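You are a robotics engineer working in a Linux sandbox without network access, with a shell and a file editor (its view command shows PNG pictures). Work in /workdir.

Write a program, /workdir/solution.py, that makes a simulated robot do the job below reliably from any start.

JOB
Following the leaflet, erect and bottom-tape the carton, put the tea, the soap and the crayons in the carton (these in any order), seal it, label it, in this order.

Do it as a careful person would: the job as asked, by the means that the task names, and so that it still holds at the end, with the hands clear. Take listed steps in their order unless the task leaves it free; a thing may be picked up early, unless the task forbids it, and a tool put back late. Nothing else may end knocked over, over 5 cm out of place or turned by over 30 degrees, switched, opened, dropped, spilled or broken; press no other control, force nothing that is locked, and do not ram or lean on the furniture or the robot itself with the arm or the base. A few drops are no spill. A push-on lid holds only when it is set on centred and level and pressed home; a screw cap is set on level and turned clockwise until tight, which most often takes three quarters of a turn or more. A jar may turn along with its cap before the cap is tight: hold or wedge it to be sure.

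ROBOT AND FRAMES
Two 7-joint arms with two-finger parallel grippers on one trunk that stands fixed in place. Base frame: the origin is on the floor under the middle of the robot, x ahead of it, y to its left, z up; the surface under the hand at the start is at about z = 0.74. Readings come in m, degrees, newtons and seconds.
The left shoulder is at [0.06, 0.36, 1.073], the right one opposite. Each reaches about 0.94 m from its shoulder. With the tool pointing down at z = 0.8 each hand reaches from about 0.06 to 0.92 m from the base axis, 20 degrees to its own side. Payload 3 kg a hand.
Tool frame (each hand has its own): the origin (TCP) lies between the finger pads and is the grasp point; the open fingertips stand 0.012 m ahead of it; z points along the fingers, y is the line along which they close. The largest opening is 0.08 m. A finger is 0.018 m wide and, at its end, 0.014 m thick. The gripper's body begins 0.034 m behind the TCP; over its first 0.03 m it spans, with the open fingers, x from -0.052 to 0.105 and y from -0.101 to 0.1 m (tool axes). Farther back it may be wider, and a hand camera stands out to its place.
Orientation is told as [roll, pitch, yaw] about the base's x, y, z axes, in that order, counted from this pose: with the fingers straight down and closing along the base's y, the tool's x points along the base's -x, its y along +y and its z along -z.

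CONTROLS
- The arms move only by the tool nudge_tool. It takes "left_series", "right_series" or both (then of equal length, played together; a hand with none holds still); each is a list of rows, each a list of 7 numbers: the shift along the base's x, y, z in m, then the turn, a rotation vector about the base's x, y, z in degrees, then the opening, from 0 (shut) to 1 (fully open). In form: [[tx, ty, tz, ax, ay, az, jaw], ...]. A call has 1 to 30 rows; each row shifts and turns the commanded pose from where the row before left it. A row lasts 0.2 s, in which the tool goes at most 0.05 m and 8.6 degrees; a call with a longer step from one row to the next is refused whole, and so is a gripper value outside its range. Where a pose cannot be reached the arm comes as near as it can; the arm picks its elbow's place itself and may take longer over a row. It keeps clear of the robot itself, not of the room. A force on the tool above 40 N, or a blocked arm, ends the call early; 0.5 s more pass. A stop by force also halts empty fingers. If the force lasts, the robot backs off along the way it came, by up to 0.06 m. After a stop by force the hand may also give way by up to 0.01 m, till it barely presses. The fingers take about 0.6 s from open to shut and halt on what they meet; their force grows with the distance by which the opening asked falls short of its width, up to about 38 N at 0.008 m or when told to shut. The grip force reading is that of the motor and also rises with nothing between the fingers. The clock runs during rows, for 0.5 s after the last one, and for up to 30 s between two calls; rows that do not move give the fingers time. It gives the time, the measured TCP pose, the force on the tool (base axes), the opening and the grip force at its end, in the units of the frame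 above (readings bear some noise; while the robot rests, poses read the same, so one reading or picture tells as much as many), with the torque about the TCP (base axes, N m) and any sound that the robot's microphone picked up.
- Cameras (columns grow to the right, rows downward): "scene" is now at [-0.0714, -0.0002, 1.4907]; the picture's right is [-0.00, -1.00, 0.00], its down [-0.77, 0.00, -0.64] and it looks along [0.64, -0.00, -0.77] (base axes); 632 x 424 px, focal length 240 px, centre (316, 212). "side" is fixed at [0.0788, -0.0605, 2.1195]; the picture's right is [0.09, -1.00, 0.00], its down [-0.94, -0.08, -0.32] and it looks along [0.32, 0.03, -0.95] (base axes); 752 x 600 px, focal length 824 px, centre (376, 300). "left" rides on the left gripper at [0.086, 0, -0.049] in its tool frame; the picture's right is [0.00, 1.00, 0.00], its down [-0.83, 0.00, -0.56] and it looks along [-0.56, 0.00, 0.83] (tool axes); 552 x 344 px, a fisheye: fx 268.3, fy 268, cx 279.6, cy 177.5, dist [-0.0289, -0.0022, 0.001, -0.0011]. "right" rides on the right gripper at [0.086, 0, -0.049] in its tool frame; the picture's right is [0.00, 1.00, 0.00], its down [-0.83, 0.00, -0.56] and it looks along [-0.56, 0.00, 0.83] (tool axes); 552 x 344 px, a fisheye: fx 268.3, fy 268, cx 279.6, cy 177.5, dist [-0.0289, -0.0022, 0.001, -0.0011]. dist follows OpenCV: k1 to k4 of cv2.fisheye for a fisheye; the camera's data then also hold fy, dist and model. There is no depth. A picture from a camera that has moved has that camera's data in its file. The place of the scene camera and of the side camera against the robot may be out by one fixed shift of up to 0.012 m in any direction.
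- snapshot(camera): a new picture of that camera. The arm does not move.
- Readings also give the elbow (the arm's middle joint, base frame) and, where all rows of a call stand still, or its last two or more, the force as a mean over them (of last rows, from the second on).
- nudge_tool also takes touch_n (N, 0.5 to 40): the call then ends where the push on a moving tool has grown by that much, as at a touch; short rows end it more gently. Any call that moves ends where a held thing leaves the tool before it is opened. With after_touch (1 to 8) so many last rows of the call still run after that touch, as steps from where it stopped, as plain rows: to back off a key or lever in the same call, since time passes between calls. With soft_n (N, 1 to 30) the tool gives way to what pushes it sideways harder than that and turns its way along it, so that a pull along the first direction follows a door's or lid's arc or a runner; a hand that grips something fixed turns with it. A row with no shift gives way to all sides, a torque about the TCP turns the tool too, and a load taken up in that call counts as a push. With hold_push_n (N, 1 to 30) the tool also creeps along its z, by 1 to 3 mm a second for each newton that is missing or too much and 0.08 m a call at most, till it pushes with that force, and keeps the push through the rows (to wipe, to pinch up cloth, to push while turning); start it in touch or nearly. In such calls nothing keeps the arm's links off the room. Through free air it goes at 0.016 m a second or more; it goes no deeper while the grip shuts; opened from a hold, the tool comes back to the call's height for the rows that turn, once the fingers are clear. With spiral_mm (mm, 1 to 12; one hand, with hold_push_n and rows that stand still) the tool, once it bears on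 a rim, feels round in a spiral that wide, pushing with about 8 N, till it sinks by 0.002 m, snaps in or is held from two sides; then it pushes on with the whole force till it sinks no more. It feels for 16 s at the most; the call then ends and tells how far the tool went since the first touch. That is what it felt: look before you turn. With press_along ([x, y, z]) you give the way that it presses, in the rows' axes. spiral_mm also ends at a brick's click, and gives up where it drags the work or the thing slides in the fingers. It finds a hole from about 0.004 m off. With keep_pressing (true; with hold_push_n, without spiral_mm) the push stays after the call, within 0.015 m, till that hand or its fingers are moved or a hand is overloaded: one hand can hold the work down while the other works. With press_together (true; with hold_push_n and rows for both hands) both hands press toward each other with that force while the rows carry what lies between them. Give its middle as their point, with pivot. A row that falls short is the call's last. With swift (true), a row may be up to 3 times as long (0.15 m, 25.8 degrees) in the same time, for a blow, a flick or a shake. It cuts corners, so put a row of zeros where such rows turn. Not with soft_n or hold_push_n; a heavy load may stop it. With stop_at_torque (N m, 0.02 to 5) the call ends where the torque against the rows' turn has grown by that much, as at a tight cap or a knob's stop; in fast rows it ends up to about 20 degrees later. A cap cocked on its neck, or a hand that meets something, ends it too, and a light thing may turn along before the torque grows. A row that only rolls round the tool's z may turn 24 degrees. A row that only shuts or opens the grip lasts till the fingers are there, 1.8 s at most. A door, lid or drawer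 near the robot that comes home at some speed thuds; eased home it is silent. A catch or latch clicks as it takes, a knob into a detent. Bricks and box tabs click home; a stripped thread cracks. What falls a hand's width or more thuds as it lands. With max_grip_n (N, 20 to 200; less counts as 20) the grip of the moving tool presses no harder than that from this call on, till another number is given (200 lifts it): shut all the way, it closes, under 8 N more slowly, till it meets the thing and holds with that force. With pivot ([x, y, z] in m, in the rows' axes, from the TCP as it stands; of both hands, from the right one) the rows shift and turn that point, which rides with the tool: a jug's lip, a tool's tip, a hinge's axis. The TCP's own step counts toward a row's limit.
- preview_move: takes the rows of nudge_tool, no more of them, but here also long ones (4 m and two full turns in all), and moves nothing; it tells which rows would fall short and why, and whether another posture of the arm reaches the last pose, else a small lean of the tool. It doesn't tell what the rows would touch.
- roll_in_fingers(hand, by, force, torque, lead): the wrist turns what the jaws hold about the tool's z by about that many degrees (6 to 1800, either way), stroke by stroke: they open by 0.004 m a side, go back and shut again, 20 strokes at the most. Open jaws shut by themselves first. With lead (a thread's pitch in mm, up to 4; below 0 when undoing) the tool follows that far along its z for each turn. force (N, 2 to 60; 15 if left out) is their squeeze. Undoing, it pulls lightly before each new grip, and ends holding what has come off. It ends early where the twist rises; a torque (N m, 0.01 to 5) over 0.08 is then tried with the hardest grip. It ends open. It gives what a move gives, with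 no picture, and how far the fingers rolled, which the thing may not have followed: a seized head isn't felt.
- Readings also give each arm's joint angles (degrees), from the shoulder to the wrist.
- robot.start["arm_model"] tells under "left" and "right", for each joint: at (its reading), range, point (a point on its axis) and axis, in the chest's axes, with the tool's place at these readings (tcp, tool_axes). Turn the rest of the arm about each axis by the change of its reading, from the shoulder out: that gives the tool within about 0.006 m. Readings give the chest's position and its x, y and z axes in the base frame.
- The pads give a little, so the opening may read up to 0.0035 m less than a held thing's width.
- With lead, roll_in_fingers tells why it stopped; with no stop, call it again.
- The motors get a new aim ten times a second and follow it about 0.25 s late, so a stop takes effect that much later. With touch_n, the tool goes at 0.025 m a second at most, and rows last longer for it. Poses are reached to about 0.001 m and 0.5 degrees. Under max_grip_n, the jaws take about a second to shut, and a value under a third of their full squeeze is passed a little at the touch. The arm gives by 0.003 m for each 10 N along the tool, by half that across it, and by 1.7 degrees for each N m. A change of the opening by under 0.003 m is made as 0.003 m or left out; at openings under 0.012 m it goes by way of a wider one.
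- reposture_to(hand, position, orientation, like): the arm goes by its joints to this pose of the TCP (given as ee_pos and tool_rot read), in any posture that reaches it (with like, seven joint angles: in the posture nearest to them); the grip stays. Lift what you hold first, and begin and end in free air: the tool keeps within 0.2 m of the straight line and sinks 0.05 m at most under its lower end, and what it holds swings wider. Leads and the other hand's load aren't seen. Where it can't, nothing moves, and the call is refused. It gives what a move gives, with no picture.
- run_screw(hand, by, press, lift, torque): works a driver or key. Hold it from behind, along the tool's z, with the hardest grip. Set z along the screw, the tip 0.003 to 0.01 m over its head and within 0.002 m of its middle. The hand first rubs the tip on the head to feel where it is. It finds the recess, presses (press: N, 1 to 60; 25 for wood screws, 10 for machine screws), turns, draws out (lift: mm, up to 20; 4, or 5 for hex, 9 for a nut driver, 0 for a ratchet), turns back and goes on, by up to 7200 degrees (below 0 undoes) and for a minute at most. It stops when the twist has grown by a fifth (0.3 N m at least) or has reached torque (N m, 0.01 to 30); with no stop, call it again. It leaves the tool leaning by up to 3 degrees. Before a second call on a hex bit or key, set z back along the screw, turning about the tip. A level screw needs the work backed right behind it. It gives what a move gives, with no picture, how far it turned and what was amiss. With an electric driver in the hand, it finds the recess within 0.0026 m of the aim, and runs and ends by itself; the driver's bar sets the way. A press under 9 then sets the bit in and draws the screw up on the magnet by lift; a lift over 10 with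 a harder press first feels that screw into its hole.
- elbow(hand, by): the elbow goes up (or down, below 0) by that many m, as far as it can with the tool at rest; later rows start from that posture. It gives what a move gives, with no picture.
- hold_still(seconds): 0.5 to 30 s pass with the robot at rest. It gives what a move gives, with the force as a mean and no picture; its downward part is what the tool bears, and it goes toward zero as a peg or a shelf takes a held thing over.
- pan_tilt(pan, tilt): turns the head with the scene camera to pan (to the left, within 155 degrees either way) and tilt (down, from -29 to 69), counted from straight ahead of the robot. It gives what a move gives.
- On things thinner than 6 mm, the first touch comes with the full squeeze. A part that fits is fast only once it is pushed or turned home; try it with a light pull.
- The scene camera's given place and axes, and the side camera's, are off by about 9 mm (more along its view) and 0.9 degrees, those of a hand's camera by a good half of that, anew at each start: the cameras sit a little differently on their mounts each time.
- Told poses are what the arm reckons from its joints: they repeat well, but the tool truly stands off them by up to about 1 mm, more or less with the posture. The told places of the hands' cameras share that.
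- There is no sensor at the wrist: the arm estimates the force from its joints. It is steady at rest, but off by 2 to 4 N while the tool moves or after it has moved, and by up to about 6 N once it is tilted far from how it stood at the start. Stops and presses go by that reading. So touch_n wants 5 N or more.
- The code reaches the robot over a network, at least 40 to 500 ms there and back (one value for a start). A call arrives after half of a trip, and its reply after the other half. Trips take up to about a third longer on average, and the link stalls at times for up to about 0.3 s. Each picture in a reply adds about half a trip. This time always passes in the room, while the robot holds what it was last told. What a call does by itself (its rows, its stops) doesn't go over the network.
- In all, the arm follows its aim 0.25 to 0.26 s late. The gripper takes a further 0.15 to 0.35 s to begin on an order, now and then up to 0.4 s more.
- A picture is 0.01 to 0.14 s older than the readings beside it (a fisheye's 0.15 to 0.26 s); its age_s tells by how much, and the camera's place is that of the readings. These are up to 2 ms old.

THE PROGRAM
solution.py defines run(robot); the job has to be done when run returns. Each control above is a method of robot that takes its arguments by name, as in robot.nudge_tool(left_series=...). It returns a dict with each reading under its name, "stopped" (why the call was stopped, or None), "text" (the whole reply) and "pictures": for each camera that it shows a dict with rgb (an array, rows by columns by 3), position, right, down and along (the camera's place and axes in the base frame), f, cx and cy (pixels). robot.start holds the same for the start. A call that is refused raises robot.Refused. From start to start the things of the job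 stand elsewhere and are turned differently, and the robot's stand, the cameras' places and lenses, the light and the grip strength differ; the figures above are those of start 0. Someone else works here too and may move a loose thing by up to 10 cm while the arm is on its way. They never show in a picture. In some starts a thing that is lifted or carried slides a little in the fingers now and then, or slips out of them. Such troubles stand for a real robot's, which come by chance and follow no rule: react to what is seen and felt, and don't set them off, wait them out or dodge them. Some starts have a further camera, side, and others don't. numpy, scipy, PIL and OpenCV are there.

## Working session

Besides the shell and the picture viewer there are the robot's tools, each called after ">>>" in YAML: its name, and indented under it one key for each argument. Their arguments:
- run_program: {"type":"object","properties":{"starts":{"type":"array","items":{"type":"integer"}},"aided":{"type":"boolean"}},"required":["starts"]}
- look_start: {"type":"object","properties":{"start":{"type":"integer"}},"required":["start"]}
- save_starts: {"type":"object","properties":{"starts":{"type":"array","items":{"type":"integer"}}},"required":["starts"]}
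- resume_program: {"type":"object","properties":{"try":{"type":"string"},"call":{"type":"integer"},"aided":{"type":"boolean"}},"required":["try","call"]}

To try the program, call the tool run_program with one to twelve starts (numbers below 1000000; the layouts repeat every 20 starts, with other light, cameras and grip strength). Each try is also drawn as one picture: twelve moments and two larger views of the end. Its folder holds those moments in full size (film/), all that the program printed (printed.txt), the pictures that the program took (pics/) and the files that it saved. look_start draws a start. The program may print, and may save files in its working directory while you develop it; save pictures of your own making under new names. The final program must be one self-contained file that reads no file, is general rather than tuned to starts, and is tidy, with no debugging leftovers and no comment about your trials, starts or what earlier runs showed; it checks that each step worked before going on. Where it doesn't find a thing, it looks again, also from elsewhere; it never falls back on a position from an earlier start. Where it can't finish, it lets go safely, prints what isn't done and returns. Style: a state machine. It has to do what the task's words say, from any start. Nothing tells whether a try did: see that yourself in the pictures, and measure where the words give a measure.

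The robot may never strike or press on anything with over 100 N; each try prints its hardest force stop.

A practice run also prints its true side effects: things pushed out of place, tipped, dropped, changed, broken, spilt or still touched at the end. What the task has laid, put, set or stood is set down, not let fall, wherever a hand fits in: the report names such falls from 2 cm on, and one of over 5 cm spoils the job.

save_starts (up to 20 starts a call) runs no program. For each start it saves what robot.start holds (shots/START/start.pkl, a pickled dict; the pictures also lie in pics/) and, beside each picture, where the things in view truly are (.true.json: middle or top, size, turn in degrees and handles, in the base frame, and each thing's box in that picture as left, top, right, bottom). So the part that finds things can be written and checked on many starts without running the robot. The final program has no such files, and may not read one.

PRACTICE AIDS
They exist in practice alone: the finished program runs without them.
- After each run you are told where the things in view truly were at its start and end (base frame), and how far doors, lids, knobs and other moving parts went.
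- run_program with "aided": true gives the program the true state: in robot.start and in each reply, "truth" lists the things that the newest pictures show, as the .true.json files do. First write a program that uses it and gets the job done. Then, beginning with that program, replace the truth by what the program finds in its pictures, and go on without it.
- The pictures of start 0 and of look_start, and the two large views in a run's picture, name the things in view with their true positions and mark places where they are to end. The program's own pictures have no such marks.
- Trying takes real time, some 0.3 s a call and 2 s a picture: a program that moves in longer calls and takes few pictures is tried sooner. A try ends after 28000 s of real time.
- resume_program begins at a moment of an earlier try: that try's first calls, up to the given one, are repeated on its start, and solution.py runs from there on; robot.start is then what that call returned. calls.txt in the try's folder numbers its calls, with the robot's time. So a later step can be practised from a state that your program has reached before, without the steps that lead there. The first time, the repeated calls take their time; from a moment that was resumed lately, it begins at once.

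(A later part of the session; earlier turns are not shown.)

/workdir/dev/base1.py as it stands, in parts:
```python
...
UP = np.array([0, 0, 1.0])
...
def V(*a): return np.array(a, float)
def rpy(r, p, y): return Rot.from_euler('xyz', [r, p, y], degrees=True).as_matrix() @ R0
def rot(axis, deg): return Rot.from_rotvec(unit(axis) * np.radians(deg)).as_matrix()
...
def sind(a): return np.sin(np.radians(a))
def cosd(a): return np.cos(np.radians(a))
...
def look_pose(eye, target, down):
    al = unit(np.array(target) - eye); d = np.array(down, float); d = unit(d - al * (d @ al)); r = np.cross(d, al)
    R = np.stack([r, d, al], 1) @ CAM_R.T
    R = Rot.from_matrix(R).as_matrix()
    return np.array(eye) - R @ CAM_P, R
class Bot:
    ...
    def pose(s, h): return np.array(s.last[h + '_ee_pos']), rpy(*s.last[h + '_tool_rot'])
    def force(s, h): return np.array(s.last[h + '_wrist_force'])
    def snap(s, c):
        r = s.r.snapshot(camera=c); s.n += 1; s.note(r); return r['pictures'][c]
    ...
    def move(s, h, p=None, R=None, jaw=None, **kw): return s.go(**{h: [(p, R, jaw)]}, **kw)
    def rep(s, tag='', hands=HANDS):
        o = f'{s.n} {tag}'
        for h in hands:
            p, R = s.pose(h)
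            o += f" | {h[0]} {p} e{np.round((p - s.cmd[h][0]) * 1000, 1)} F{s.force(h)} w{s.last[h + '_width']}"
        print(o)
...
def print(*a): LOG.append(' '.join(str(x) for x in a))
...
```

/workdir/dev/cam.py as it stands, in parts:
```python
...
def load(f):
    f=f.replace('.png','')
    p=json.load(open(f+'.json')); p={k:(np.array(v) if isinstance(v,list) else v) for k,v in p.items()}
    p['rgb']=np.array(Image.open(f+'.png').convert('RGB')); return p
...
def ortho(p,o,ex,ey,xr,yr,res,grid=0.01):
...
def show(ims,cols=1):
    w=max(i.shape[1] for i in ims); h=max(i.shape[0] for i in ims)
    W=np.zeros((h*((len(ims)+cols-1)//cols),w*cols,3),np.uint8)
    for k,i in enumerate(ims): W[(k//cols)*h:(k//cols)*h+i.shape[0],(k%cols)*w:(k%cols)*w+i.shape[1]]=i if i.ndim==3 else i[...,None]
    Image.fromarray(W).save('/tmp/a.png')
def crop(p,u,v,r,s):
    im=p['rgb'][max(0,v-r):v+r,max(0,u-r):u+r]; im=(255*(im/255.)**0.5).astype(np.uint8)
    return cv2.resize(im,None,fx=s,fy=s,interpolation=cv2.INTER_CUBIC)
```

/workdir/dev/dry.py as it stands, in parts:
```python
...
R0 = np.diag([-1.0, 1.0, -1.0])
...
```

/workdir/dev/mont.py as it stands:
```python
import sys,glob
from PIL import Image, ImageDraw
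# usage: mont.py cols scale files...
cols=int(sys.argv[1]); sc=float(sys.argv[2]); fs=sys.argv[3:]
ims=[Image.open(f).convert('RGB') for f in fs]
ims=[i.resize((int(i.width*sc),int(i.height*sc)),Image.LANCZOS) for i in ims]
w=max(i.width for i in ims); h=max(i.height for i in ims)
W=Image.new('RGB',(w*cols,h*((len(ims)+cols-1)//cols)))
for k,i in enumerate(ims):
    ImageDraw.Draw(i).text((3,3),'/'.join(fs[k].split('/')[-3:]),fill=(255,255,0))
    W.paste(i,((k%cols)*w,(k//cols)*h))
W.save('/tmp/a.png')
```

View /workdir/start0/pics/000_scene.png

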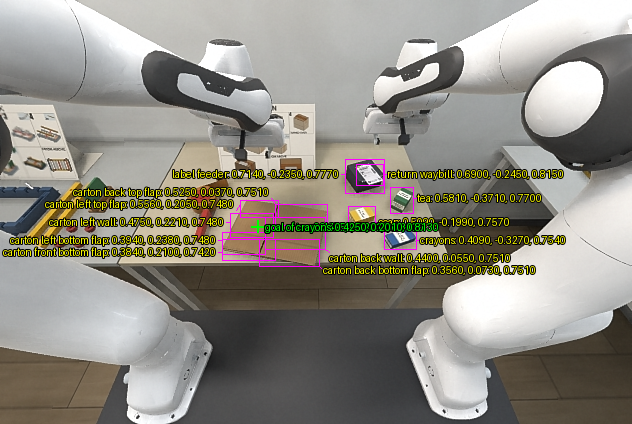

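View /workdir/start0/pics/000_side.png

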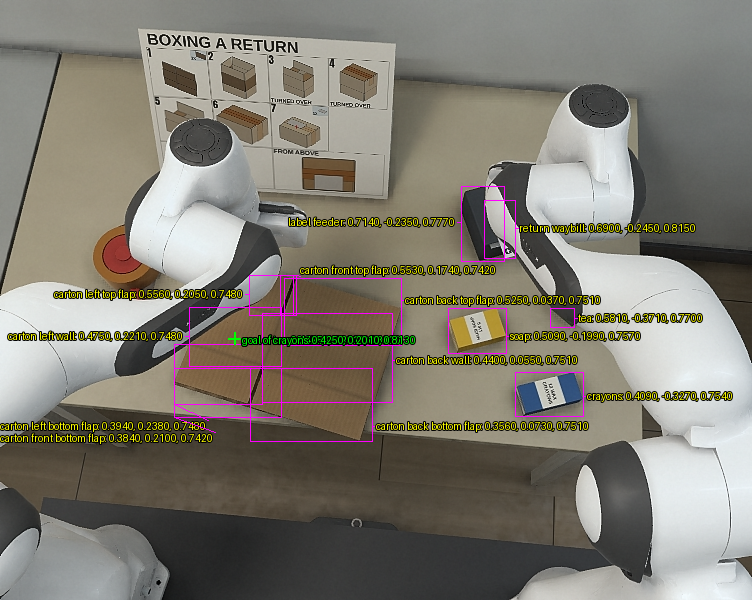

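```bash
cd /workdir; cat shots/10/pics/000_side.true.json | python3 -c "
import json,sys
d=json.load(sys.stdin)
for t in d['things']: print({k:v for k,v in t.items() if k!='box'})
"; ls runs/*/pics | head -100; cat dev/e6.py
```

```text
{'name': 'tea', 'centre': [0.734, -0.096, 0.77], 'size': [0.05, 0.075, 0.06], 'yaw': 19.0, 'tilt': 0, 'foot_top_z': [0.74, 0.8]}
{'name': 'carton inside', 'top': [0.594, 0.245, 0.813], 'size': [0.188, 0.128], 'yaw': -88.0}
{'name': 'soap', 'centre': [0.515, -0.2, 0.757], 'size': [0.052, 0.085, 0.034], 'yaw': -90.0, 'tilt': 0, 'foot_top_z': [0.74, 0.774]}
{'name': 'crayons', 'centre': [0.497, -0.355, 0.754], 'size': [0.048, 0.1, 0.028], 'yaw': -38.0, 'tilt': 0, 'foot_top_z': [0.74, 0.768]}
{'name': 'return waybill', 'centre': [0.665, -0.24, 0.815], 'size': [0.066, 0.113, 0.0], 'yaw': -90.0, 'tilt': 0, 'foot_top_z': [0.814, 0.816]}
{'name': 'carton left bottom flap', 'centre': [0.555, 0.274, 0.748], 'handles': [[0.529, 0.251, 0.749]], 'moves': 'turns', 'axis': [0.04, -1.0, 0.03], 'pivot': [0.591, 0.275, 0.748], 'now': 0.0, 'shut_open': [90.0, 0.0]}
{'name': 'carton front bottom flap', 'centre': [0.552, 0.244, 0.742], 'handles': [[0.524, 0.275, 0.742]], 'moves': 'turns', 'axis': [-0.04, 1.0, 0.0], 'pivot': [0.588, 0.245, 0.742], 'now': 0.0, 'shut_open': [90.0, 0.0]}
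{'name': 'carton left wall', 'centre': [0.637, 0.277, 0.748], 'moves': 'turns', 'axis': [-1.0, -0.04, 0.0], 'pivot': [0.64, 0.207, 0.749], 'now': 2.0, 'shut_open': [90.0, 0.0]}
{'name': 'carton back bottom flap', 'centre': [0.557, 0.104, 0.751], 'handles': [[0.531, 0.071, 0.751]], 'moves': 'turns', 'axis': [0.04, -1.0, 0.0], 'pivot': [0.593, 0.105, 0.751], 'now': 0.0, 'shut_open': [90.0, 0.0]}
{'name': 'label feeder', 'centre': [0.691, -0.24, 0.777], 'size': [0.12, 0.118, 0.075], 'yaw': -90.0, 'tilt': 0, 'foot_top_z': [0.74, 0.815]}
{'name': 'carton right bottom flap', 'centre': [0.562, 0.074, 0.744], 'handles': [[0.534, 0.095, 0.743]], 'moves': 'turns', 'axis': [-0.04, 1.0, -0.03], 'pivot': [0.598, 0.075, 0.744], 'now': -0.0, 'shut_open': [90.0, 0.0]}
{'name': 'red tape gun', 'centre': [0.634, 0.454, 0.769], 'size': [0.307, 0.125, 0.058], 'yaw': 10.0, 'tilt': 0, 'foot_top_z': [0.74, 0.798], 'handles': [[0.545, 0.421, 0.769]]}
{'name': 'carton back wall', 'centre': [0.644, 0.107, 0.751], 'moves': 'turns', 'axis': [-1.0, -0.04, 0.0], 'pivot': [0.647, 0.007, 0.749], 'now': 178.0, 'shut_open': [90.0, 0.0]}
{'name': 'carton left top flap', 'centre': [0.72, 0.28, 0.748], 'handles': [[0.747, 0.281, 0.748]], 'moves': 'turns', 'axis': [-0.04, 1.0, -0.03], 'pivot': [0.684, 0.279, 0.748], 'now': 0.0, 'shut_open': [90.0, 0.0]}
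{'name': 'carton front top flap', 'centre': [0.725, 0.25, 0.742], 'handles': [[0.752, 0.251, 0.742]], 'moves': 'turns', 'axis': [0.04, -1.0, 0.0], 'pivot': [0.689, 0.249, 0.742], 'now': 0.0, 'shut_open': [90.0, 0.0]}
{'name': 'carton right wall', 'centre': [0.645, 0.077, 0.744], 'moves': 'turns', 'axis': [-1.0, -0.04, 0.0], 'pivot': [0.642, 0.147, 0.743], 'now': 2.0, 'shut_open': [90.0, 0.0]}
runs/002_start10/pics:
000_left.json
000_left.png
000_right.json
000_right.png
000_scene.json
000_scene.png
000_side.json
000_side.png
002_left.json
002_left.png
004_left.json
004_left.png
007_left.json
007_left.png
009_left.json
009_left.png
011_left.json
011_left.png
016_left.json
016_left.png
022_left.json
022_left.png
024_right.json
024_right.png
026_right.json
026_right.png
029_right.json
029_right.png
034_right.json
034_right.png
039_left.json
039_left.png
041_left.json
041_left.png
043_left.json
043_left.png
044_scene.json
044_scene.png

runs/003_start10/pics:
000_left.json
000_left.png
000_right.json
000_right.png
000_scene.json
000_scene.png
000_side.json
000_side.png
003_left.json
003_left.png
006_left.json
006_left.png
008_left.json
008_left.png
011_side.json
011_side.png
012_scene.json
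012_scene.png
015_left.json
015_left.png
016_right.json
016_right.png
046_scene.json
046_scene.png
047_right.json
047_right.png

runs/004_start10/pics:
047_side.json
047_side.png
064_scene.json
064_scene.png

runs/005_start10/pics:
000_left.json
000_left.png
000_right.json
000_right.png
000_scene.json
000_scene.png
000_side.json
000_side.png
002_side.json
002_side.png
003_scene.json
003_scene.png
016_left.json
016_left.png
026_left.json
026_left.png
030_left.json
030_left.png

runs/006_start10/pics:
000_left.json
000_left.png
000_right.json
000_right.png
000_scene.json
def main(b):
    c = V(0.450, 0.250, 0.74); ex = V(cosd(-6), sind(-6), 0); ey = np.cross(UP, ex)
    C = lambda x, y, z: c + x * ex + y * ey + z * UP
    b.snap('side'); b.snap('scene'); b.carton()
    x = 0
    RR = rpy(0, 0, 84)
    b.move('right', C(x, -0.14, 0.021), RR); b.rep()
    for a in (6, 15, 25, 35, 45, 55):
        b.move('right', C(x, -0.055 - 0.065 * cosd(a), 0.015 + 0.065 * sind(a))); b.rep(a, ['right']); b.carton()
    b.move('right', b.cmd['right'][0] - ey * 0.04); b.carton('rel')
    RR = rot(ex, 40) @ rpy(0, 0, 84)
    tip = RR @ V(-0.009, 0, 0.012)
    b.move('right', C(x, -0.13, 0.02) - tip, RR); b.rep()
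    b.move('right', C(x, -0.10, 0.02) - tip, RR); b.rep()
    for a in (30, 50, 70, 90, 110):
        b.move('right', C(x, -0.047 - 0.05 * cosd(a), 0.009 + 0.05 * sind(a)) - tip); b.rep(a, ['right']); b.carton()
        if a in (50, 70, 90, 110):
            b.move('right', C(x, -0.11, 0.03) - tip);  b.rep(a, ['right']); b.carton('rel')
    b.call('hold_still', seconds=10); b.carton('rel')
```

```bash
cd /workdir; python3 dev/mont.py 3 0.8 runs/002_start10/pics/0{02,04,07,09,11,16,22}_left.png runs/002_start10/pics/0{24,26,29,34}_right.png runs/002_start10/pics/0{39,41,43}_left.png
```

```text
(no output)
```

View /tmp/a.png

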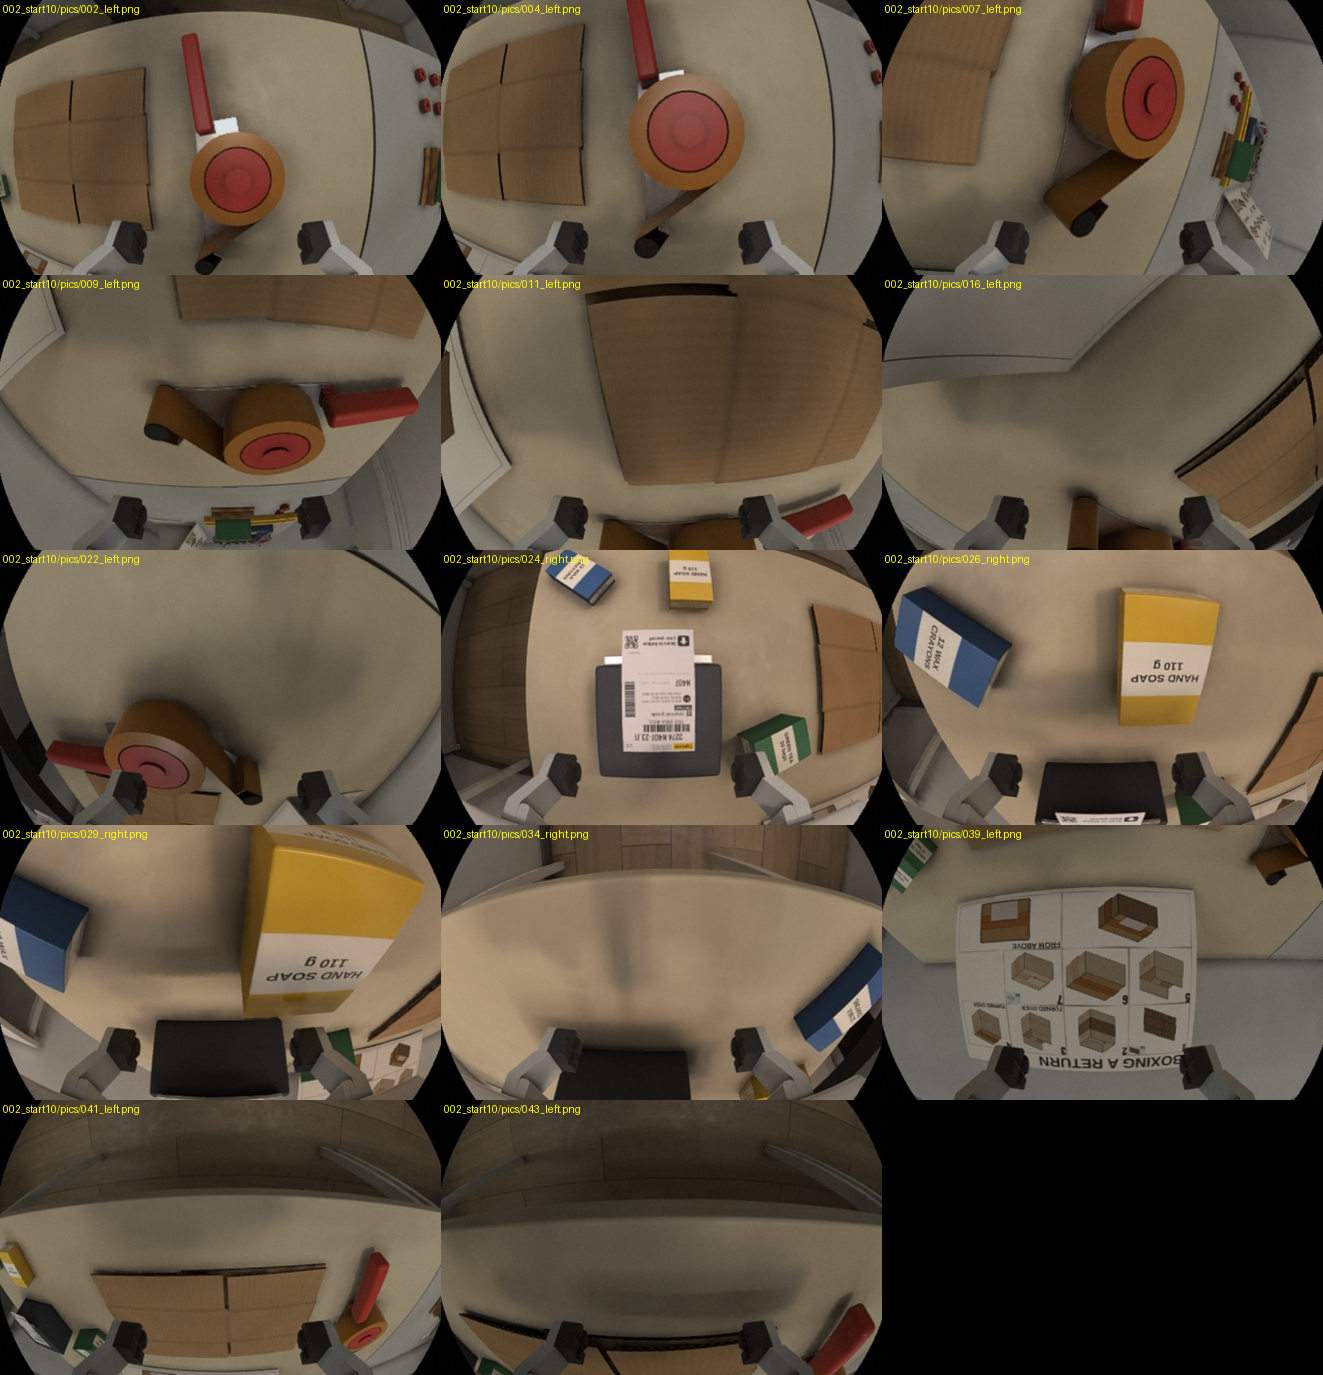

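```bash
cd /workdir/dev; cat > e8.py <<'EOF'
def gunR(d, a):
    gx = cosd(a) * d - sind(a) * UP; gz = np.cross(d, UP)
    return np.stack([gx, np.cross(gz, gx), gz], 1)
def main(b):
    g = V(0.634, 0.454, 0.769); G = rot(UP, 10)
    grip = V(-0.035, -0.02, -0.003)
    R = G @ R0
    b.move('left', g + G @ grip + UP * 0.1, R, 0.7); b.snap('left')
    b.move('left', g + G @ grip, R, 0.7); b.rep()
    b.move('left', jaw=0.0); b.rep(); b.snap('left')
    b.move('left', g + G @ grip + UP * 0.1, step=0.02); b.rep(); b.snap('left'); print(b.T['red tape gun'], b.last['left_ft_torque'])
    b.move('left', V(0.55, 0.42, 1.05)); b.rep(); print(b.T['red tape gun'], b.last['left_ft_torque'])
    roller = V(0.147, -0.052, 0)
    def P(p, a, d=V(-1, 0, 0)):
        G = gunR(d, a); return p + G @ (grip - roller), G @ R0
    b.move('left', V(0.55, 0.35, 1.1), rpy(0, 0, -90))
    b.move('left', *P(V(0.5, 0.15, 0.92), 90)); b.rep(); b.snap('scene'); print(b.T['red tape gun'], b.last['left_ft_torque'], b.last['left_joint angles'])
    b.move('right', *look_pose(V(0.5, -0.03, 1.0), V(0.5, 0.15, 0.92), V(0, 0, 1))); b.snap('right')
    b.move('left', *P(V(0.5, 0.15, 0.92), 60, V(-0.7071, -0.7071, 0))); b.snap('right'); print(b.T['red tape gun'], b.last['left_ft_torque'], b.last['left_joint angles'])
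    b.move('left', *P(V(0.5, 0.15, 0.92), 60)); b.snap('scene'); b.snap('side')
EOF
cat base1.py e8.py > ../solution.py; python3 dry.py 10 -v; python3 -c "
import pickle
s=pickle.load(open('../shots/10/start.pkl','rb')); print(s['arm_model'])"
```

```text
call 1: gap 0.315 table 0.159 err 0.000 lim 31 [ -4  18  -3 128   2  34   1]
call 3: gap 0.406 table 0.059 err 0.000 lim 46 [ -5  32  -2 126   3  22   1]
call 4: gap 0.408 table 0.059 err 0.000 lim 48 [ -5  32  -2 126   3  22   1]
call 6: gap 0.402 table 0.079 err 0.000 lim 46 [ -4  18  -3 128   2  34   1]
call 8: gap 0.391 table 0.196 err 0.000 lim 42 [ -3  -8  -4 131  -1  57   3]
call 9: gap 0.336 table 0.263 err 0.000 lim 43 [  8 -11  -6 127  -1  64 -88]
call 10: gap 0.266 table 0.263 err 0.000 lim 27 [  8  -9  -7 147  90  88  42]
call 12: gap 0.053 table 0.252 err 0.000 lim 44 [ 23   9  19 124  41  32 -81]
call 14: gap 0.057 table 0.252 err 0.000 lim 20 [ 11 -15  -2 153 136  56  58]
call 16: gap 0.066 table 0.252 err 0.000 lim 23 [  8   7  -8 130  91  90  74]
{'left': {'at': [5.56, -11.51, 4.92, 145.21, 1.39, 46.21, 9.55], 'range': [[-164.0, 164.0], [-99.0, 99.0], [-164.0, 164.0], [6.0, 174.0], [-164.0, 164.0], [-33.0, 179.0], [-209.0, 119.0]], 'point': [[0.06, 0.36, 0.0], [0.06, 0.36, 0.0], [-0.0028, 0.3661, 0.3096], [0.0767, 0.3513, 0.326], [0.4063, 0.2945, 0.1202], [0.4063, 0.2945, 0.1202], [0.4932, 0.28, 0.0132]], 'axis': [[0.0, 0.0, -1.0], [0.0969, 0.9953, 0.0], [0.1986, -0.0193, -0.9799], [0.1801, 0.9835, 0.0171], [-0.7127, 0.1185, 0.6913], [0.1636, 0.9865, -0.0004], [-0.0008, 0.0006, 1.0]], 'slides': [False, False, False, False, False, False, False], 'tcp': [0.4933, 0.28, -0.0868], 'tool_axes': [[-1.0, -0.0024, -0.0008], [-0.0024, 1.0, -0.0006], [0.0008, -0.0006, -1.0]]}, 'right': {'at': [11.36, -0.32, 4.28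, 120.69, 0.04, 59.65, 15.54], 'range': [[-164.0, 164.0], [-99.0, 99.0], [-164.0, 164.0], [6.0, 174.0], [-164.0, 164.0], [-33.0, 179.0], [-209.0, 119.0]], 'point': [[0.06, -0.36, 0.0], [0.06, -0.36, 0.0], [0.0583, -0.3603, 0.316], [0.1377, -0.3381, 0.3165], [0.4969, -0.2376, 0.1935], [0.4969, -0.2376, 0.1935], [0.5816, -0.214, 0.0864]], 'axis': [[0.0, 0.0, 1.0], [-0.1969, 0.9804, 0.0], [-0.0055, -0.0011, 1.0], [-0.2695, 0.963, -0.0004], [0.8309, 0.2323, -0.5056], [-0.2692, 0.9631, 0.0001], [-0.0005, 0.0, -1.0]], 'slides': [False, False, False, False, False, False, False], 'tcp': [0.5816, -0.214, -0.0136], 'tool_axes': [[-1.0, -0.0013, 0.0005], [-0.0013, 1.0, 0.0], [-0.0005, 0.0, -1.0]]}}
```

>>> run_program:
  starts: [10]
  aided: true

```text
start 10: the program ran to its end; ended at 24 s after 18 calls; force stops 0; side effects: return gun is still touched; picture: runs/013_start10/film.png
truly, at the start (base frame, m): tea middle [0.734, -0.096, 0.77], turned 19.0 degrees; carton inside top [0.594, 0.245, 0.813], turned -88.0 degrees; soap middle [0.515, -0.2, 0.757], turned -90.0 degrees; crayons middle [0.497, -0.355, 0.754], turned -38.0 degrees; return waybill middle [0.665, -0.24, 0.815], turned -90.0 degrees; carton left bottom flap middle [0.555, 0.274, 0.748], turned to 0.0 degrees (shut 90.0, open 0.0); carton front bottom flap middle [0.552, 0.244, 0.742], turned to 0.0 degrees (shut 90.0, open 0.0); carton left wall middle [0.637, 0.277, 0.748], turned to 2.0 degrees (shut 90.0, open 0.0); carton back bottom flap middle [0.557, 0.104, 0.751], turned to 0.0 degrees (shut 90.0, open 0.0); label feeder middle [0.691, -0.24, 0.777], turned -90.0 degrees; carton right bottom flap middle [0.562, 0.074, 0.744], turned to -0.0 degrees (shut 90.0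, open 0.0); red tape gun middle [0.634, 0.454, 0.769], turned 10.0 degrees; carton back wall middle [0.644, 0.107, 0.751], turned to 178.0 degrees (shut 90.0, open 0.0); carton left top flap middle [0.72, 0.28, 0.748], turned to 0.0 degrees (shut 90.0, open 0.0); carton front top flap middle [0.725, 0.25, 0.742], turned to 0.0 degrees (shut 90.0, open 0.0); carton right wall middle [0.645, 0.077, 0.744], turned to 2.0 degrees (shut 90.0, open 0.0)
truly, at the end (base frame, m): carton middle [0.639, 0.247, 0.742], turned -88.0 degrees; tea middle [0.734, -0.096, 0.77], turned 19.0 degrees; carton inside top [0.594, 0.245, 0.813], turned -88.0 degrees; soap middle [0.515, -0.2, 0.757], turned -90.0 degrees; crayons middle [0.497, -0.355, 0.754], turned -38.0 degrees; return waybill middle [0.665, -0.24, 0.815], turned -90.0 degrees; red tape gun middle [0.53, 0.149, 1.072], turned -179.0 degrees; carton back bottom flap middle [0.557, 0.104, 0.751], turned to 0.0 degrees (shut 90.0, open 0.0); carton right bottom flap middle [0.562, 0.074, 0.744], turned to -0.0 degrees (shut 90.0, open 0.0); carton back wall middle [0.644, 0.107, 0.751], turned to 178.0 degrees (shut 90.0, open 0.0); carton right wall middle [0.645, 0.077, 0.744], turned to 2.0 degrees (shut 90.0, open 0.0); carton front bottom flap middle [0.552, 0.244, 0.742], turned to 0.0 degrees (shut 90.0, open 0.0); carton left bottom flap middle [0.555, 0.274, 0.748], turned to 0.0 degrees (shut 90.0, open 0.0); carton back top flap middle [0.73, 0.11, 0.751], turned to 0.0 degrees (shut 90.0, open 0.0); carton right top flap middle [0.727, 0.08, 0.744], turned to -0.0 degrees (shut 90.0, open 0.0); carton left wall middle [0.637, 0.277, 0.748], turned to 2.0 degrees (shut 90.0, open 0.0)
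truly, parts that move: carton left bottom flap turns from 90 (shut) to 0 (open) degrees: 0 at the start, 0 to 0 on the way, 0 at the end; carton front bottom flap turns from 90 (shut) to 0 (open) degrees: 0 at the start, 0 to 0 on the way, 0 at the end; carton left wall turns from 90 (shut) to 0 (open) degrees: 2 at the start, 2 to 2 on the way, 2 at the end; carton back bottom flap turns from 90 (shut) to 0 (open) degrees: 0 at the start, 0 to 0 on the way, 0 at the end; carton right bottom flap turns from 90 (shut) to 0 (open) degrees: -0 at the start, -0 to -0 on the way, -0 at the end; carton back wall turns from 90 (shut) to 0 (open) degrees: 178 at the start, 178 to 178 on the way, 178 at the end; carton left top flap turns from 90 (shut) to 0 (open) degrees: 0 at the start, 0 to 0 on the way, 0 at the end; carton front top flap turns from 90 (shut) to 0 (open) degrees: 0 at the start, 0 to 0 on the way, 0 at the end
```

```bash
cd /workdir; bash L; d=$(ls -d runs/* | tail -1); python3 dev/mont.py 3 0.9 $(ls $d/pics/*.png | grep -v /000_)
```

```text
/workdir/runs/013_start10
3  | l [0.6034 0.4276 0.7666] e[ 0.4 -0.6  0.6] F[-0.3  0.6  1.7] w0.0561 | r [ 0.5816 -0.2139  1.0597] e[-0.3 -0.2  0.1] F[ 0.5  0.  -0.7] w0.0799
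4  | l [0.603  0.4281 0.7662] e[-0.  -0.1  0.2] F[-0.8  0.2  1.8] w0.0218 | r [ 0.5819 -0.2137  1.0597] e[0.  0.  0.1] F[ 0.4  0.  -0.6] w0.0799
6  | l [0.6025 0.4281 0.8665] e[-0.5 -0.1  0.5] F[-0.6 -1.1 -3.3] w0.0218 | r [ 0.5818 -0.2137  1.0597] e[-0.1  0.   0.1] F[ 0.2 -0.3  0.2] w0.0799
{'name': 'red tape gun', 'centre': [0.634, 0.45, 0.869], 'size': [0.307, 0.125, 0.058], 'yaw': 10.0, 'tilt': 1, 'foot_top_z': [0.838, 0.9], 'handles': [[0.545, 0.417, 0.87]]} [-0.02, 0.1, 0.01]
8  | l [0.55   0.4197 1.0502] e[ 0.  -0.3  0.2] F[-0.3 -0.6 -4.3] w0.0218 | r [ 0.5822 -0.2135  1.0594] e[ 0.3  0.2 -0.2] F[1.1 0.1 0.4] w0.0799
{'name': 'red tape gun', 'centre': [0.582, 0.442, 1.053], 'size': [0.307, 0.125, 0.058], 'yaw': 10.0, 'tilt': 0, 'foot_top_z': [1.023, 1.083], 'handles': [[0.493, 0.409, 1.053]]} [0.07, 0.24, 0.0]
10  | l [0.4678 0.1477 1.1016] e[-0.2  0.7 -0.4] F[ 1.5 -0.8 -3.5] w0.0218 | r [ 0.5818 -0.2137  1.0596] e[-0.1  0.   0. ] F[0.5 0.  1.4] w0.0799
{'name': 'red tape gun', 'centre': [0.45, 0.15, 1.066], 'size': [0.307, 0.125, 0.058], 'yaw': -42.0, 'tilt': 90, 'foot_top_z': [0.912, 1.22], 'handles': [[0.466, 0.15, 1.159]]} [0.09, 0.06, -0.08] [7.2, -9.1, -6.1, 147.2, 90.2, 88.7, 41.3]
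{'name': 'red tape gun', 'centre': [0.521, 0.171, 1.071], 'size': [0.307, 0.125, 0.058], 'yaw': -135.0, 'tilt': 90, 'foot_top_z': [0.907, 1.235], 'handles': [[0.564, 0.214, 1.144]]} [0.26, -0.29, 0.12] [10.4, -15.4, -1.3, 153.0, 135.2, 56.5, 57.7]
```

View /tmp/a.png

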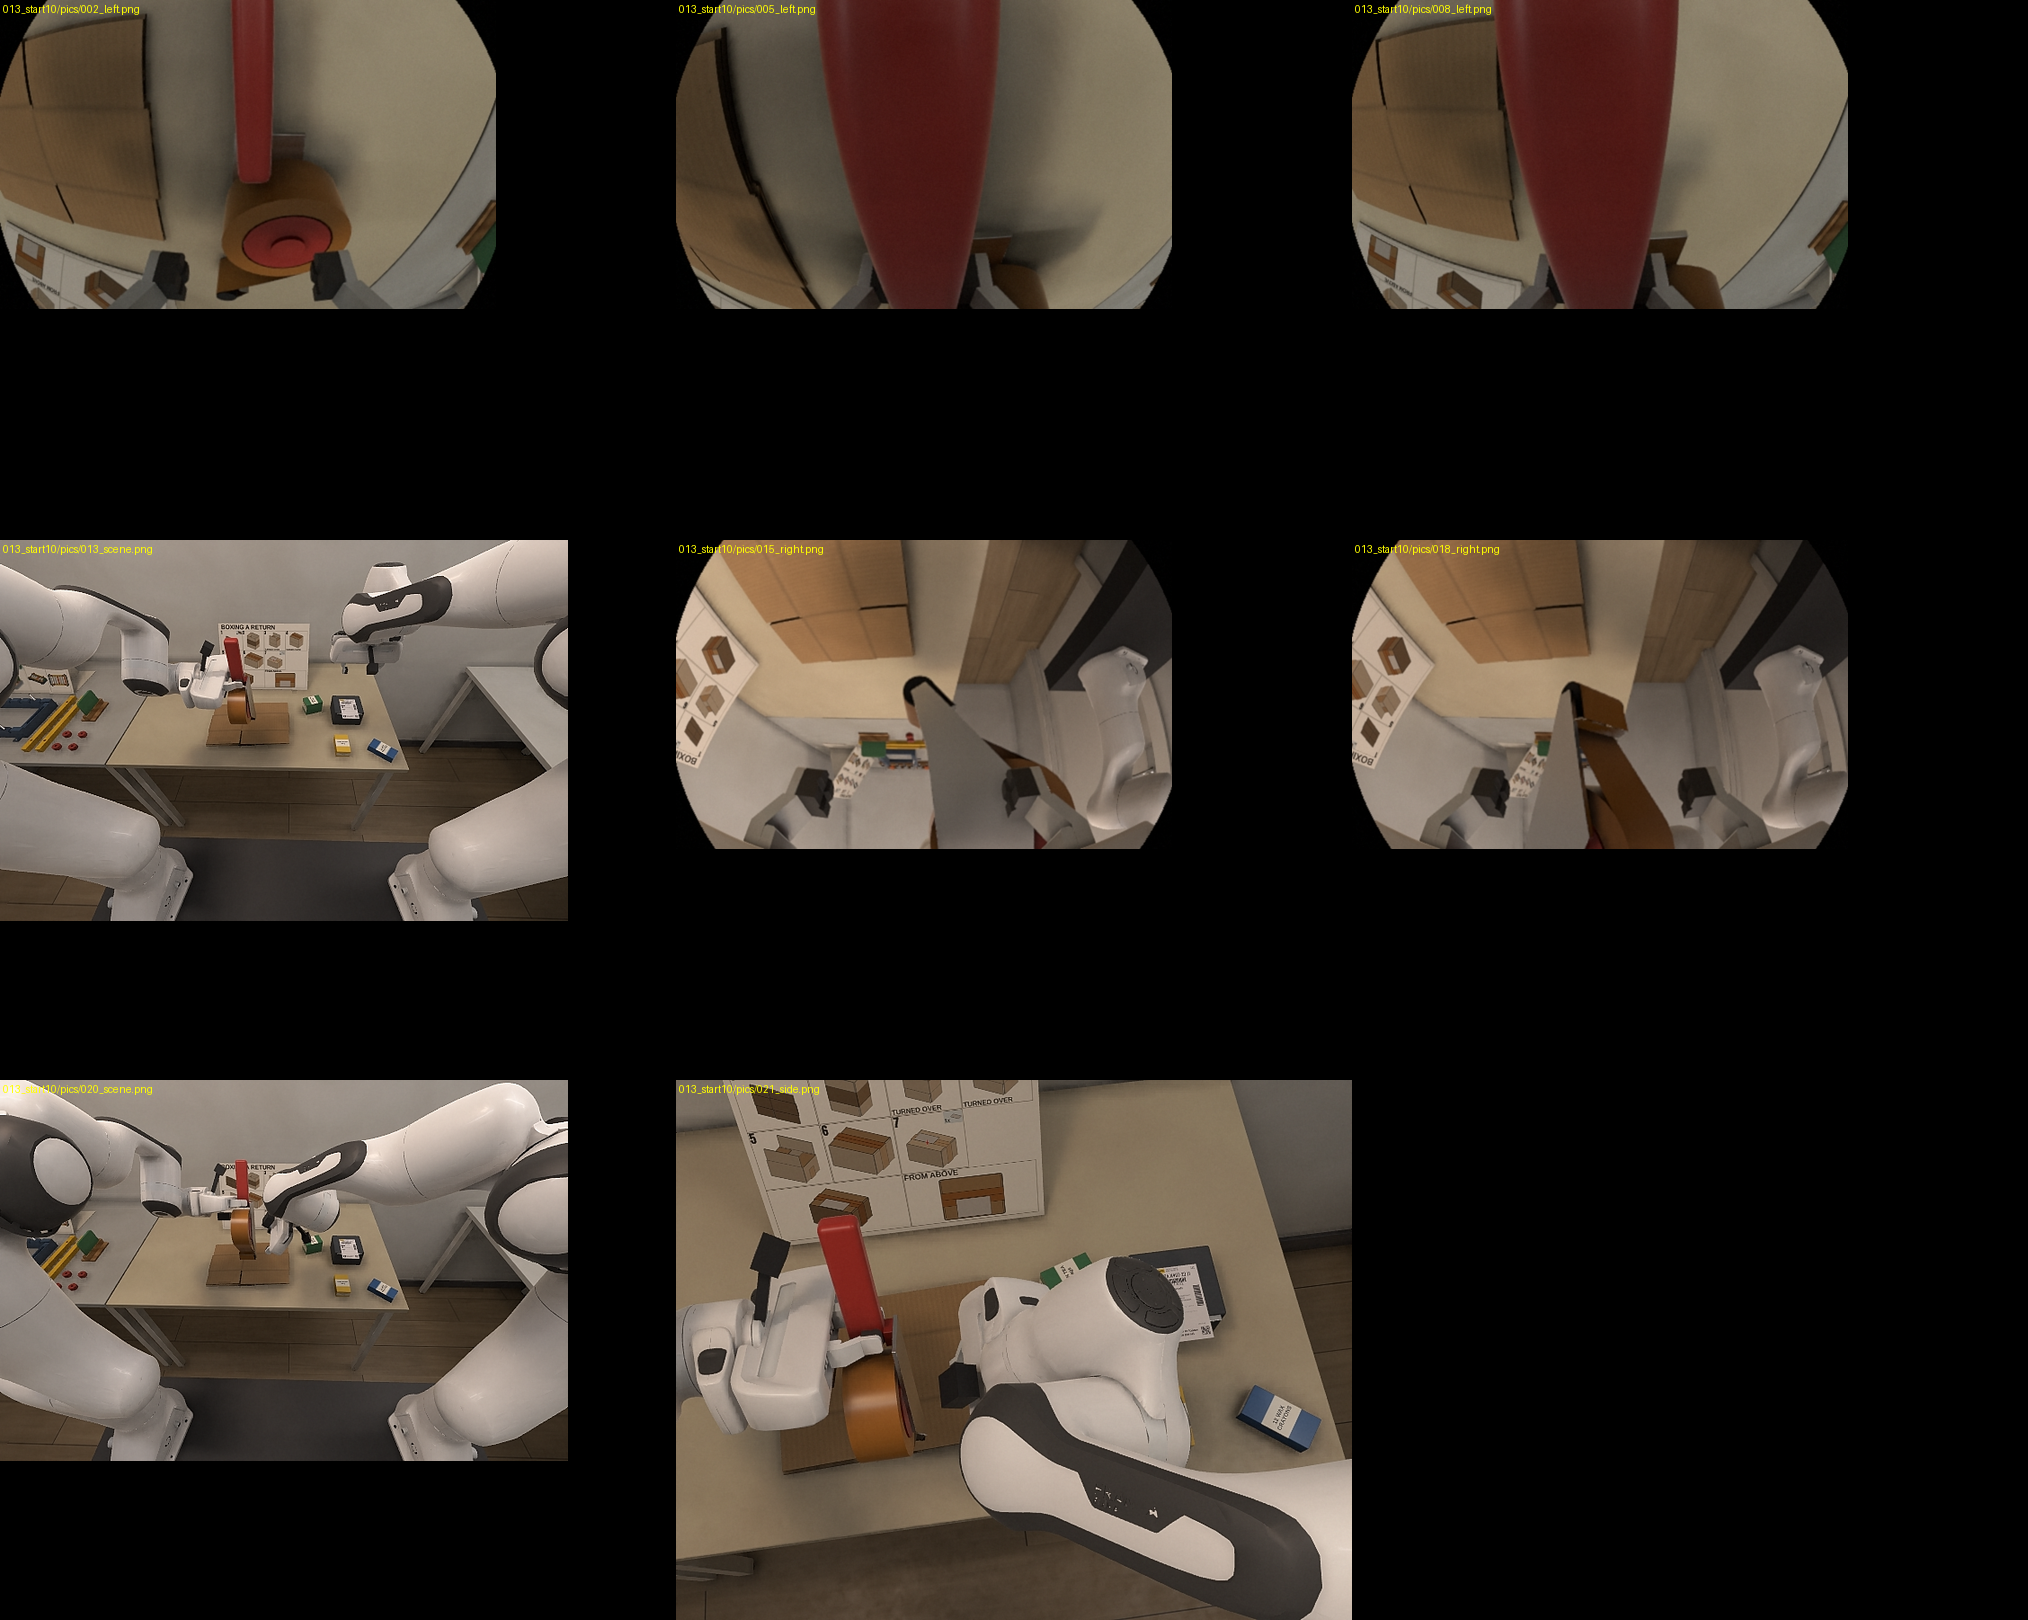

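```bash
cd /workdir/dev; python3 -c "
from cam import *
p=load('../runs/013_start10/pics/015_right')
# gun vertical: gx=-z, gy=-x ; TCP at 0.4678,0.1477,1.1016 ; plate plane y=0.1477-0.026
a=ortho(p,[0.4678,0.1477-0.025,1.1016],[0,0,-1],[-1,0,0],(0.1,0.22),(-0.07,0.04),0.0003)
p2=load('../runs/013_start10/pics/018_right')
b=crop(p2,245,190,45,4)
p3=load('../runs/002_start10/pics/007_left')
c=crop(p3,250,255,45,4)
p4=load('../runs/002_start10/pics/022_left')
d=crop(p4,305,290,45,4)
show([a,b,c,d],4)
"; ls ../runs/003_start10/pics
```

```text
000_left.json
000_left.png
000_right.json
000_right.png
000_scene.json
000_scene.png
000_side.json
000_side.png
003_left.json
003_left.png
006_left.json
006_left.png
008_left.json
008_left.png
011_side.json
011_side.png
012_scene.json
012_scene.png
015_left.json
015_left.png
016_right.json
016_right.png
046_scene.json
046_scene.png
047_right.json
047_right.png
```

View /tmp/a.png

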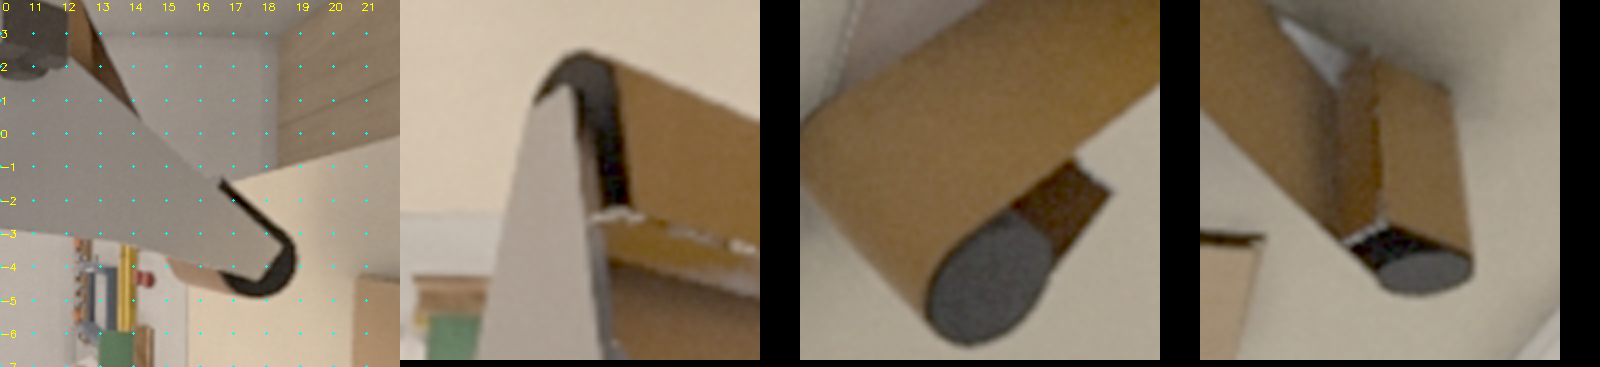

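```bash
cd /workdir/dev; cat >> base1.py <<'EOF'
def gunR(d, a):
    gx = cosd(a) * d - sind(a) * UP; gz = np.cross(d, UP)
    return np.stack([gx, np.cross(gz, gx), gz], 1)
ROLLER = V(0.177, -0.037, 0.003)
def gunP(p, a, d=V(-1, 0, 0)):
    G = gunR(d, a); return p - G @ ROLLER, G @ R0
EOF
cat > e9.py <<'EOF'
def main(b):
    def rep(t): 
        print(t, b.n, np.round((b.pose('left')[0] - b.cmd['left'][0]) * 1000, 1), b.force('left'), b.last['left_ft_torque'], b.last['left_width'], b.T['carton inside']['top'], b.T['red tape gun']['centre'])
    b.move('right', *look_pose(V(0.6, -0.1, 0.88), V(0.62, 0.1, 0.78), V(0, 0, 1)))
    b.move('left', *gunP(V(0.57, 0.1, 0.79), 60)); b.snap('right'); rep('air')
    for z in (0.768, 0.765, 0.763, 0.761):
        b.move('left', *gunP(V(0.57, 0.1, z), 60), step=0.005); rep(z)
    b.snap('right')
    for x in (0.58, 0.6, 0.63, 0.66):
        b.move('left', *gunP(V(x, 0.1, z), 60), step=0.005); rep(x)
    b.snap('right')
    for z in (0.77, 0.78, 0.8):
        b.move('left', *gunP(V(x, 0.1, z), 60), step=0.005); rep(z)
    b.snap('right')
EOF
cat base1.py e9.py > ../solution.py; tail -3 ../runs/013_start10/calls.txt
```

```text
16 24.1 s nudge_tool
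17 24.2 s snapshot
18 24.3 s snapshot
```

>>> resume_program:
  try: "013_start10"
  call: 18
  aided: true

```text
start 10: the program ran to its end; ended at 42 s after 17 calls; force stops 0; side effects: return gun is still touched; picture: runs/014_start10/film.png
truly, at the start (base frame, m): tea middle [0.734, -0.096, 0.77], turned 19.0 degrees; carton inside top [0.594, 0.245, 0.813], turned -88.0 degrees; soap middle [0.515, -0.2, 0.757], turned -90.0 degrees; crayons middle [0.497, -0.355, 0.754], turned -38.0 degrees; return waybill middle [0.665, -0.24, 0.815], turned -90.0 degrees; carton left bottom flap middle [0.555, 0.274, 0.748], turned to 0.0 degrees (shut 90.0, open 0.0); carton front bottom flap middle [0.552, 0.244, 0.742], turned to 0.0 degrees (shut 90.0, open 0.0); carton left wall middle [0.637, 0.277, 0.748], turned to 2.0 degrees (shut 90.0, open 0.0); carton back bottom flap middle [0.557, 0.104, 0.751], turned to 0.0 degrees (shut 90.0, open 0.0); label feeder middle [0.691, -0.24, 0.777], turned -90.0 degrees; carton right bottom flap middle [0.562, 0.074, 0.744], turned to -0.0 degrees (shut 90.0, open 0.0); red tape gun middle [0.634, 0.454, 0.769], turned 10.0 degrees; carton back wall middle [0.644, 0.107, 0.751], turned to 178.0 degrees (shut 90.0, open 0.0); carton left top flap middle [0.72, 0.28, 0.748], turned to 0.0 degrees (shut 90.0, open 0.0); carton front top flap middle [0.725, 0.25, 0.742], turned to 0.0 degrees (shut 90.0, open 0.0); carton right wall middle [0.645, 0.077, 0.744], turned to 2.0 degrees (shut 90.0, open 0.0)
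truly, at the end (base frame, m): tea middle [0.734, -0.096, 0.77], turned 19.0 degrees; carton inside top [0.594, 0.245, 0.813], turned -88.0 degrees; soap middle [0.515, -0.2, 0.757], turned -90.0 degrees; crayons middle [0.497, -0.355, 0.754], turned -38.0 degrees; return waybill middle [0.665, -0.24, 0.815], turned -90.0 degrees; red tape gun middle [0.684, 0.099, 0.95], turned 180.0 degrees; carton right wall middle [0.645, 0.077, 0.744], turned to 2.0 degrees (shut 90.0, open 0.0); carton right bottom flap middle [0.562, 0.074, 0.744], turned to 0.0 degrees (shut 90.0, open 0.0); carton back wall middle [0.644, 0.107, 0.751], turned to 178.0 degrees (shut 90.0, open 0.0); carton back bottom flap middle [0.557, 0.104, 0.75], turned to 0.1 degrees (shut 90.0, open 0.0); carton right top flap middle [0.727, 0.08, 0.744], turned to 0.0 degrees (shut 90.0, open 0.0); carton back top flap middle [0.73, 0.11, 0.751], turned to 0.0 degrees (shut 90.0, open 0.0); label feeder middle [0.691, -0.24, 0.777], turned -90.0 degrees; carton front top flap middle [0.725, 0.25, 0.742], turned to -0.0 degrees (shut 90.0, open 0.0); carton front bottom flap middle [0.552, 0.244, 0.742], turned to 0.0 degrees (shut 90.0, open 0.0); leaflet middle [0.969, 0.13, 0.873], turned -90.0 degrees
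truly, parts that move: carton left bottom flap turns from 90 (shut) to 0 (open) degrees: 0 at the start, 0 to 0 on the way, 0 at the end; carton front bottom flap turns from 90 (shut) to 0 (open) degrees: 0 at the start, 0 to 0 on the way, 0 at the end; carton left wall turns from 90 (shut) to 0 (open) degrees: 2 at the start, 2 to 2 on the way, 2 at the end; carton back bottom flap turns from 90 (shut) to 0 (open) degrees: 0 at the start, 0 to 0.1 on the way, 0.1 at the end; carton right bottom flap turns from 90 (shut) to 0 (open) degrees: -0 at the start, -0 to -0 on the way, 0 at the end; carton back wall turns from 90 (shut) to 0 (open) degrees: 178 at the start, 178 to 178 on the way, 178 at the end; carton left top flap turns from 90 (shut) to 0 (open) degrees: 0 at the start, 0 to 0 on the way, 0 at the end; carton front top flap turns from 90 (shut) to 0 (open) degrees: 0 at the start, 0 to 0 on the way, -0 at the end
```

```bash
cd /workdir; bash L; cat > M <<'EOF'
d=$(ls -d /workdir/runs/* | tail -1); python3 /workdir/dev/mont.py ${1:-3} ${2:-0.8} $(ls $d/pics/*${3}*.png | grep -v /000_)
EOF
bash M 2 1 right
```

```text
/workdir/runs/014_start10
air 3 [ 0.5 -0.5 -0.3] [ 1.6 -0.7 -4. ] [0.03, -0.21, 0.07] 0.0218 [0.594, 0.245, 0.813] [0.593, 0.098, 0.939]
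0.768 4 [ 0.1  0.6 -0.2] [ 0.4 -1.6 -3.4] [0.27, -0.15, 0.1] 0.0218 [0.594, 0.245, 0.813] [0.593, 0.099, 0.918]
0.765 5 [ 0.  -0.5  0. ] [ 0.3 -0.5 -4.2] [0.26, -0.29, 0.13] 0.0218 [0.594, 0.245, 0.813] [0.593, 0.098, 0.915]
0.763 6 [ 0.1 -0.2  0.1] [ 1.2 -0.3 -3.7] [0.35, -0.26, 0.01] 0.0218 [0.594, 0.245, 0.813] [0.593, 0.098, 0.913]
0.761 7 [ 0.4 -0.4  0.5] [ 0.5 -0.4 -1.7] [0.44, -0.2, 0.23] 0.0218 [0.594, 0.244, 0.815] [0.593, 0.098, 0.911]
0.58 9 [ 0.1 -0.1  0.2] [ 1.2 -1.2 -4.3] [0.14, -0.06, 0.04] 0.0218 [0.594, 0.244, 0.816] [0.603, 0.099, 0.911]
0.6 10 [-0.6 -0.4 -0.1] [ 0.9 -0.1 -3.1] [0.17, -0.1, -0.07] 0.0218 [0.594, 0.243, 0.817] [0.622, 0.099, 0.911]
0.63 11 [-0.4  0.6 -0.3] [ 0.8  0.  -3.7] [0.13, -0.1, -0.03] 0.0218 [0.594, 0.243, 0.817] [0.653, 0.099, 0.911]
0.66 12 [ 0.1 -0.3 -0.3] [ 1.1  0.  -2.3] [0.24, 0.08, -0.15] 0.0218 [0.594, 0.243, 0.817] [0.683, 0.098, 0.911]
0.77 14 [-0.4 -0.1 -0.6] [ 1.5 -1.1 -5.5] [0.09, -0.13, -0.25] 0.0218 [0.594, 0.245, 0.813] [0.683, 0.099, 0.919]
0.78 15 [ 0.1 -0.2 -0.6] [ 1.8 -0.3 -3.9] [0.15, -0.19, -0.35] 0.0218 [0.594, 0.245, 0.813] [0.683, 0.099, 0.929]
0.8 16 [0.7 0.  0.1] [ 2.  -0.8 -5.3] [0.01, -0.16, -0.42] 0.0218 [0.594, 0.245, 0.813] [0.684, 0.099, 0.95]
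```

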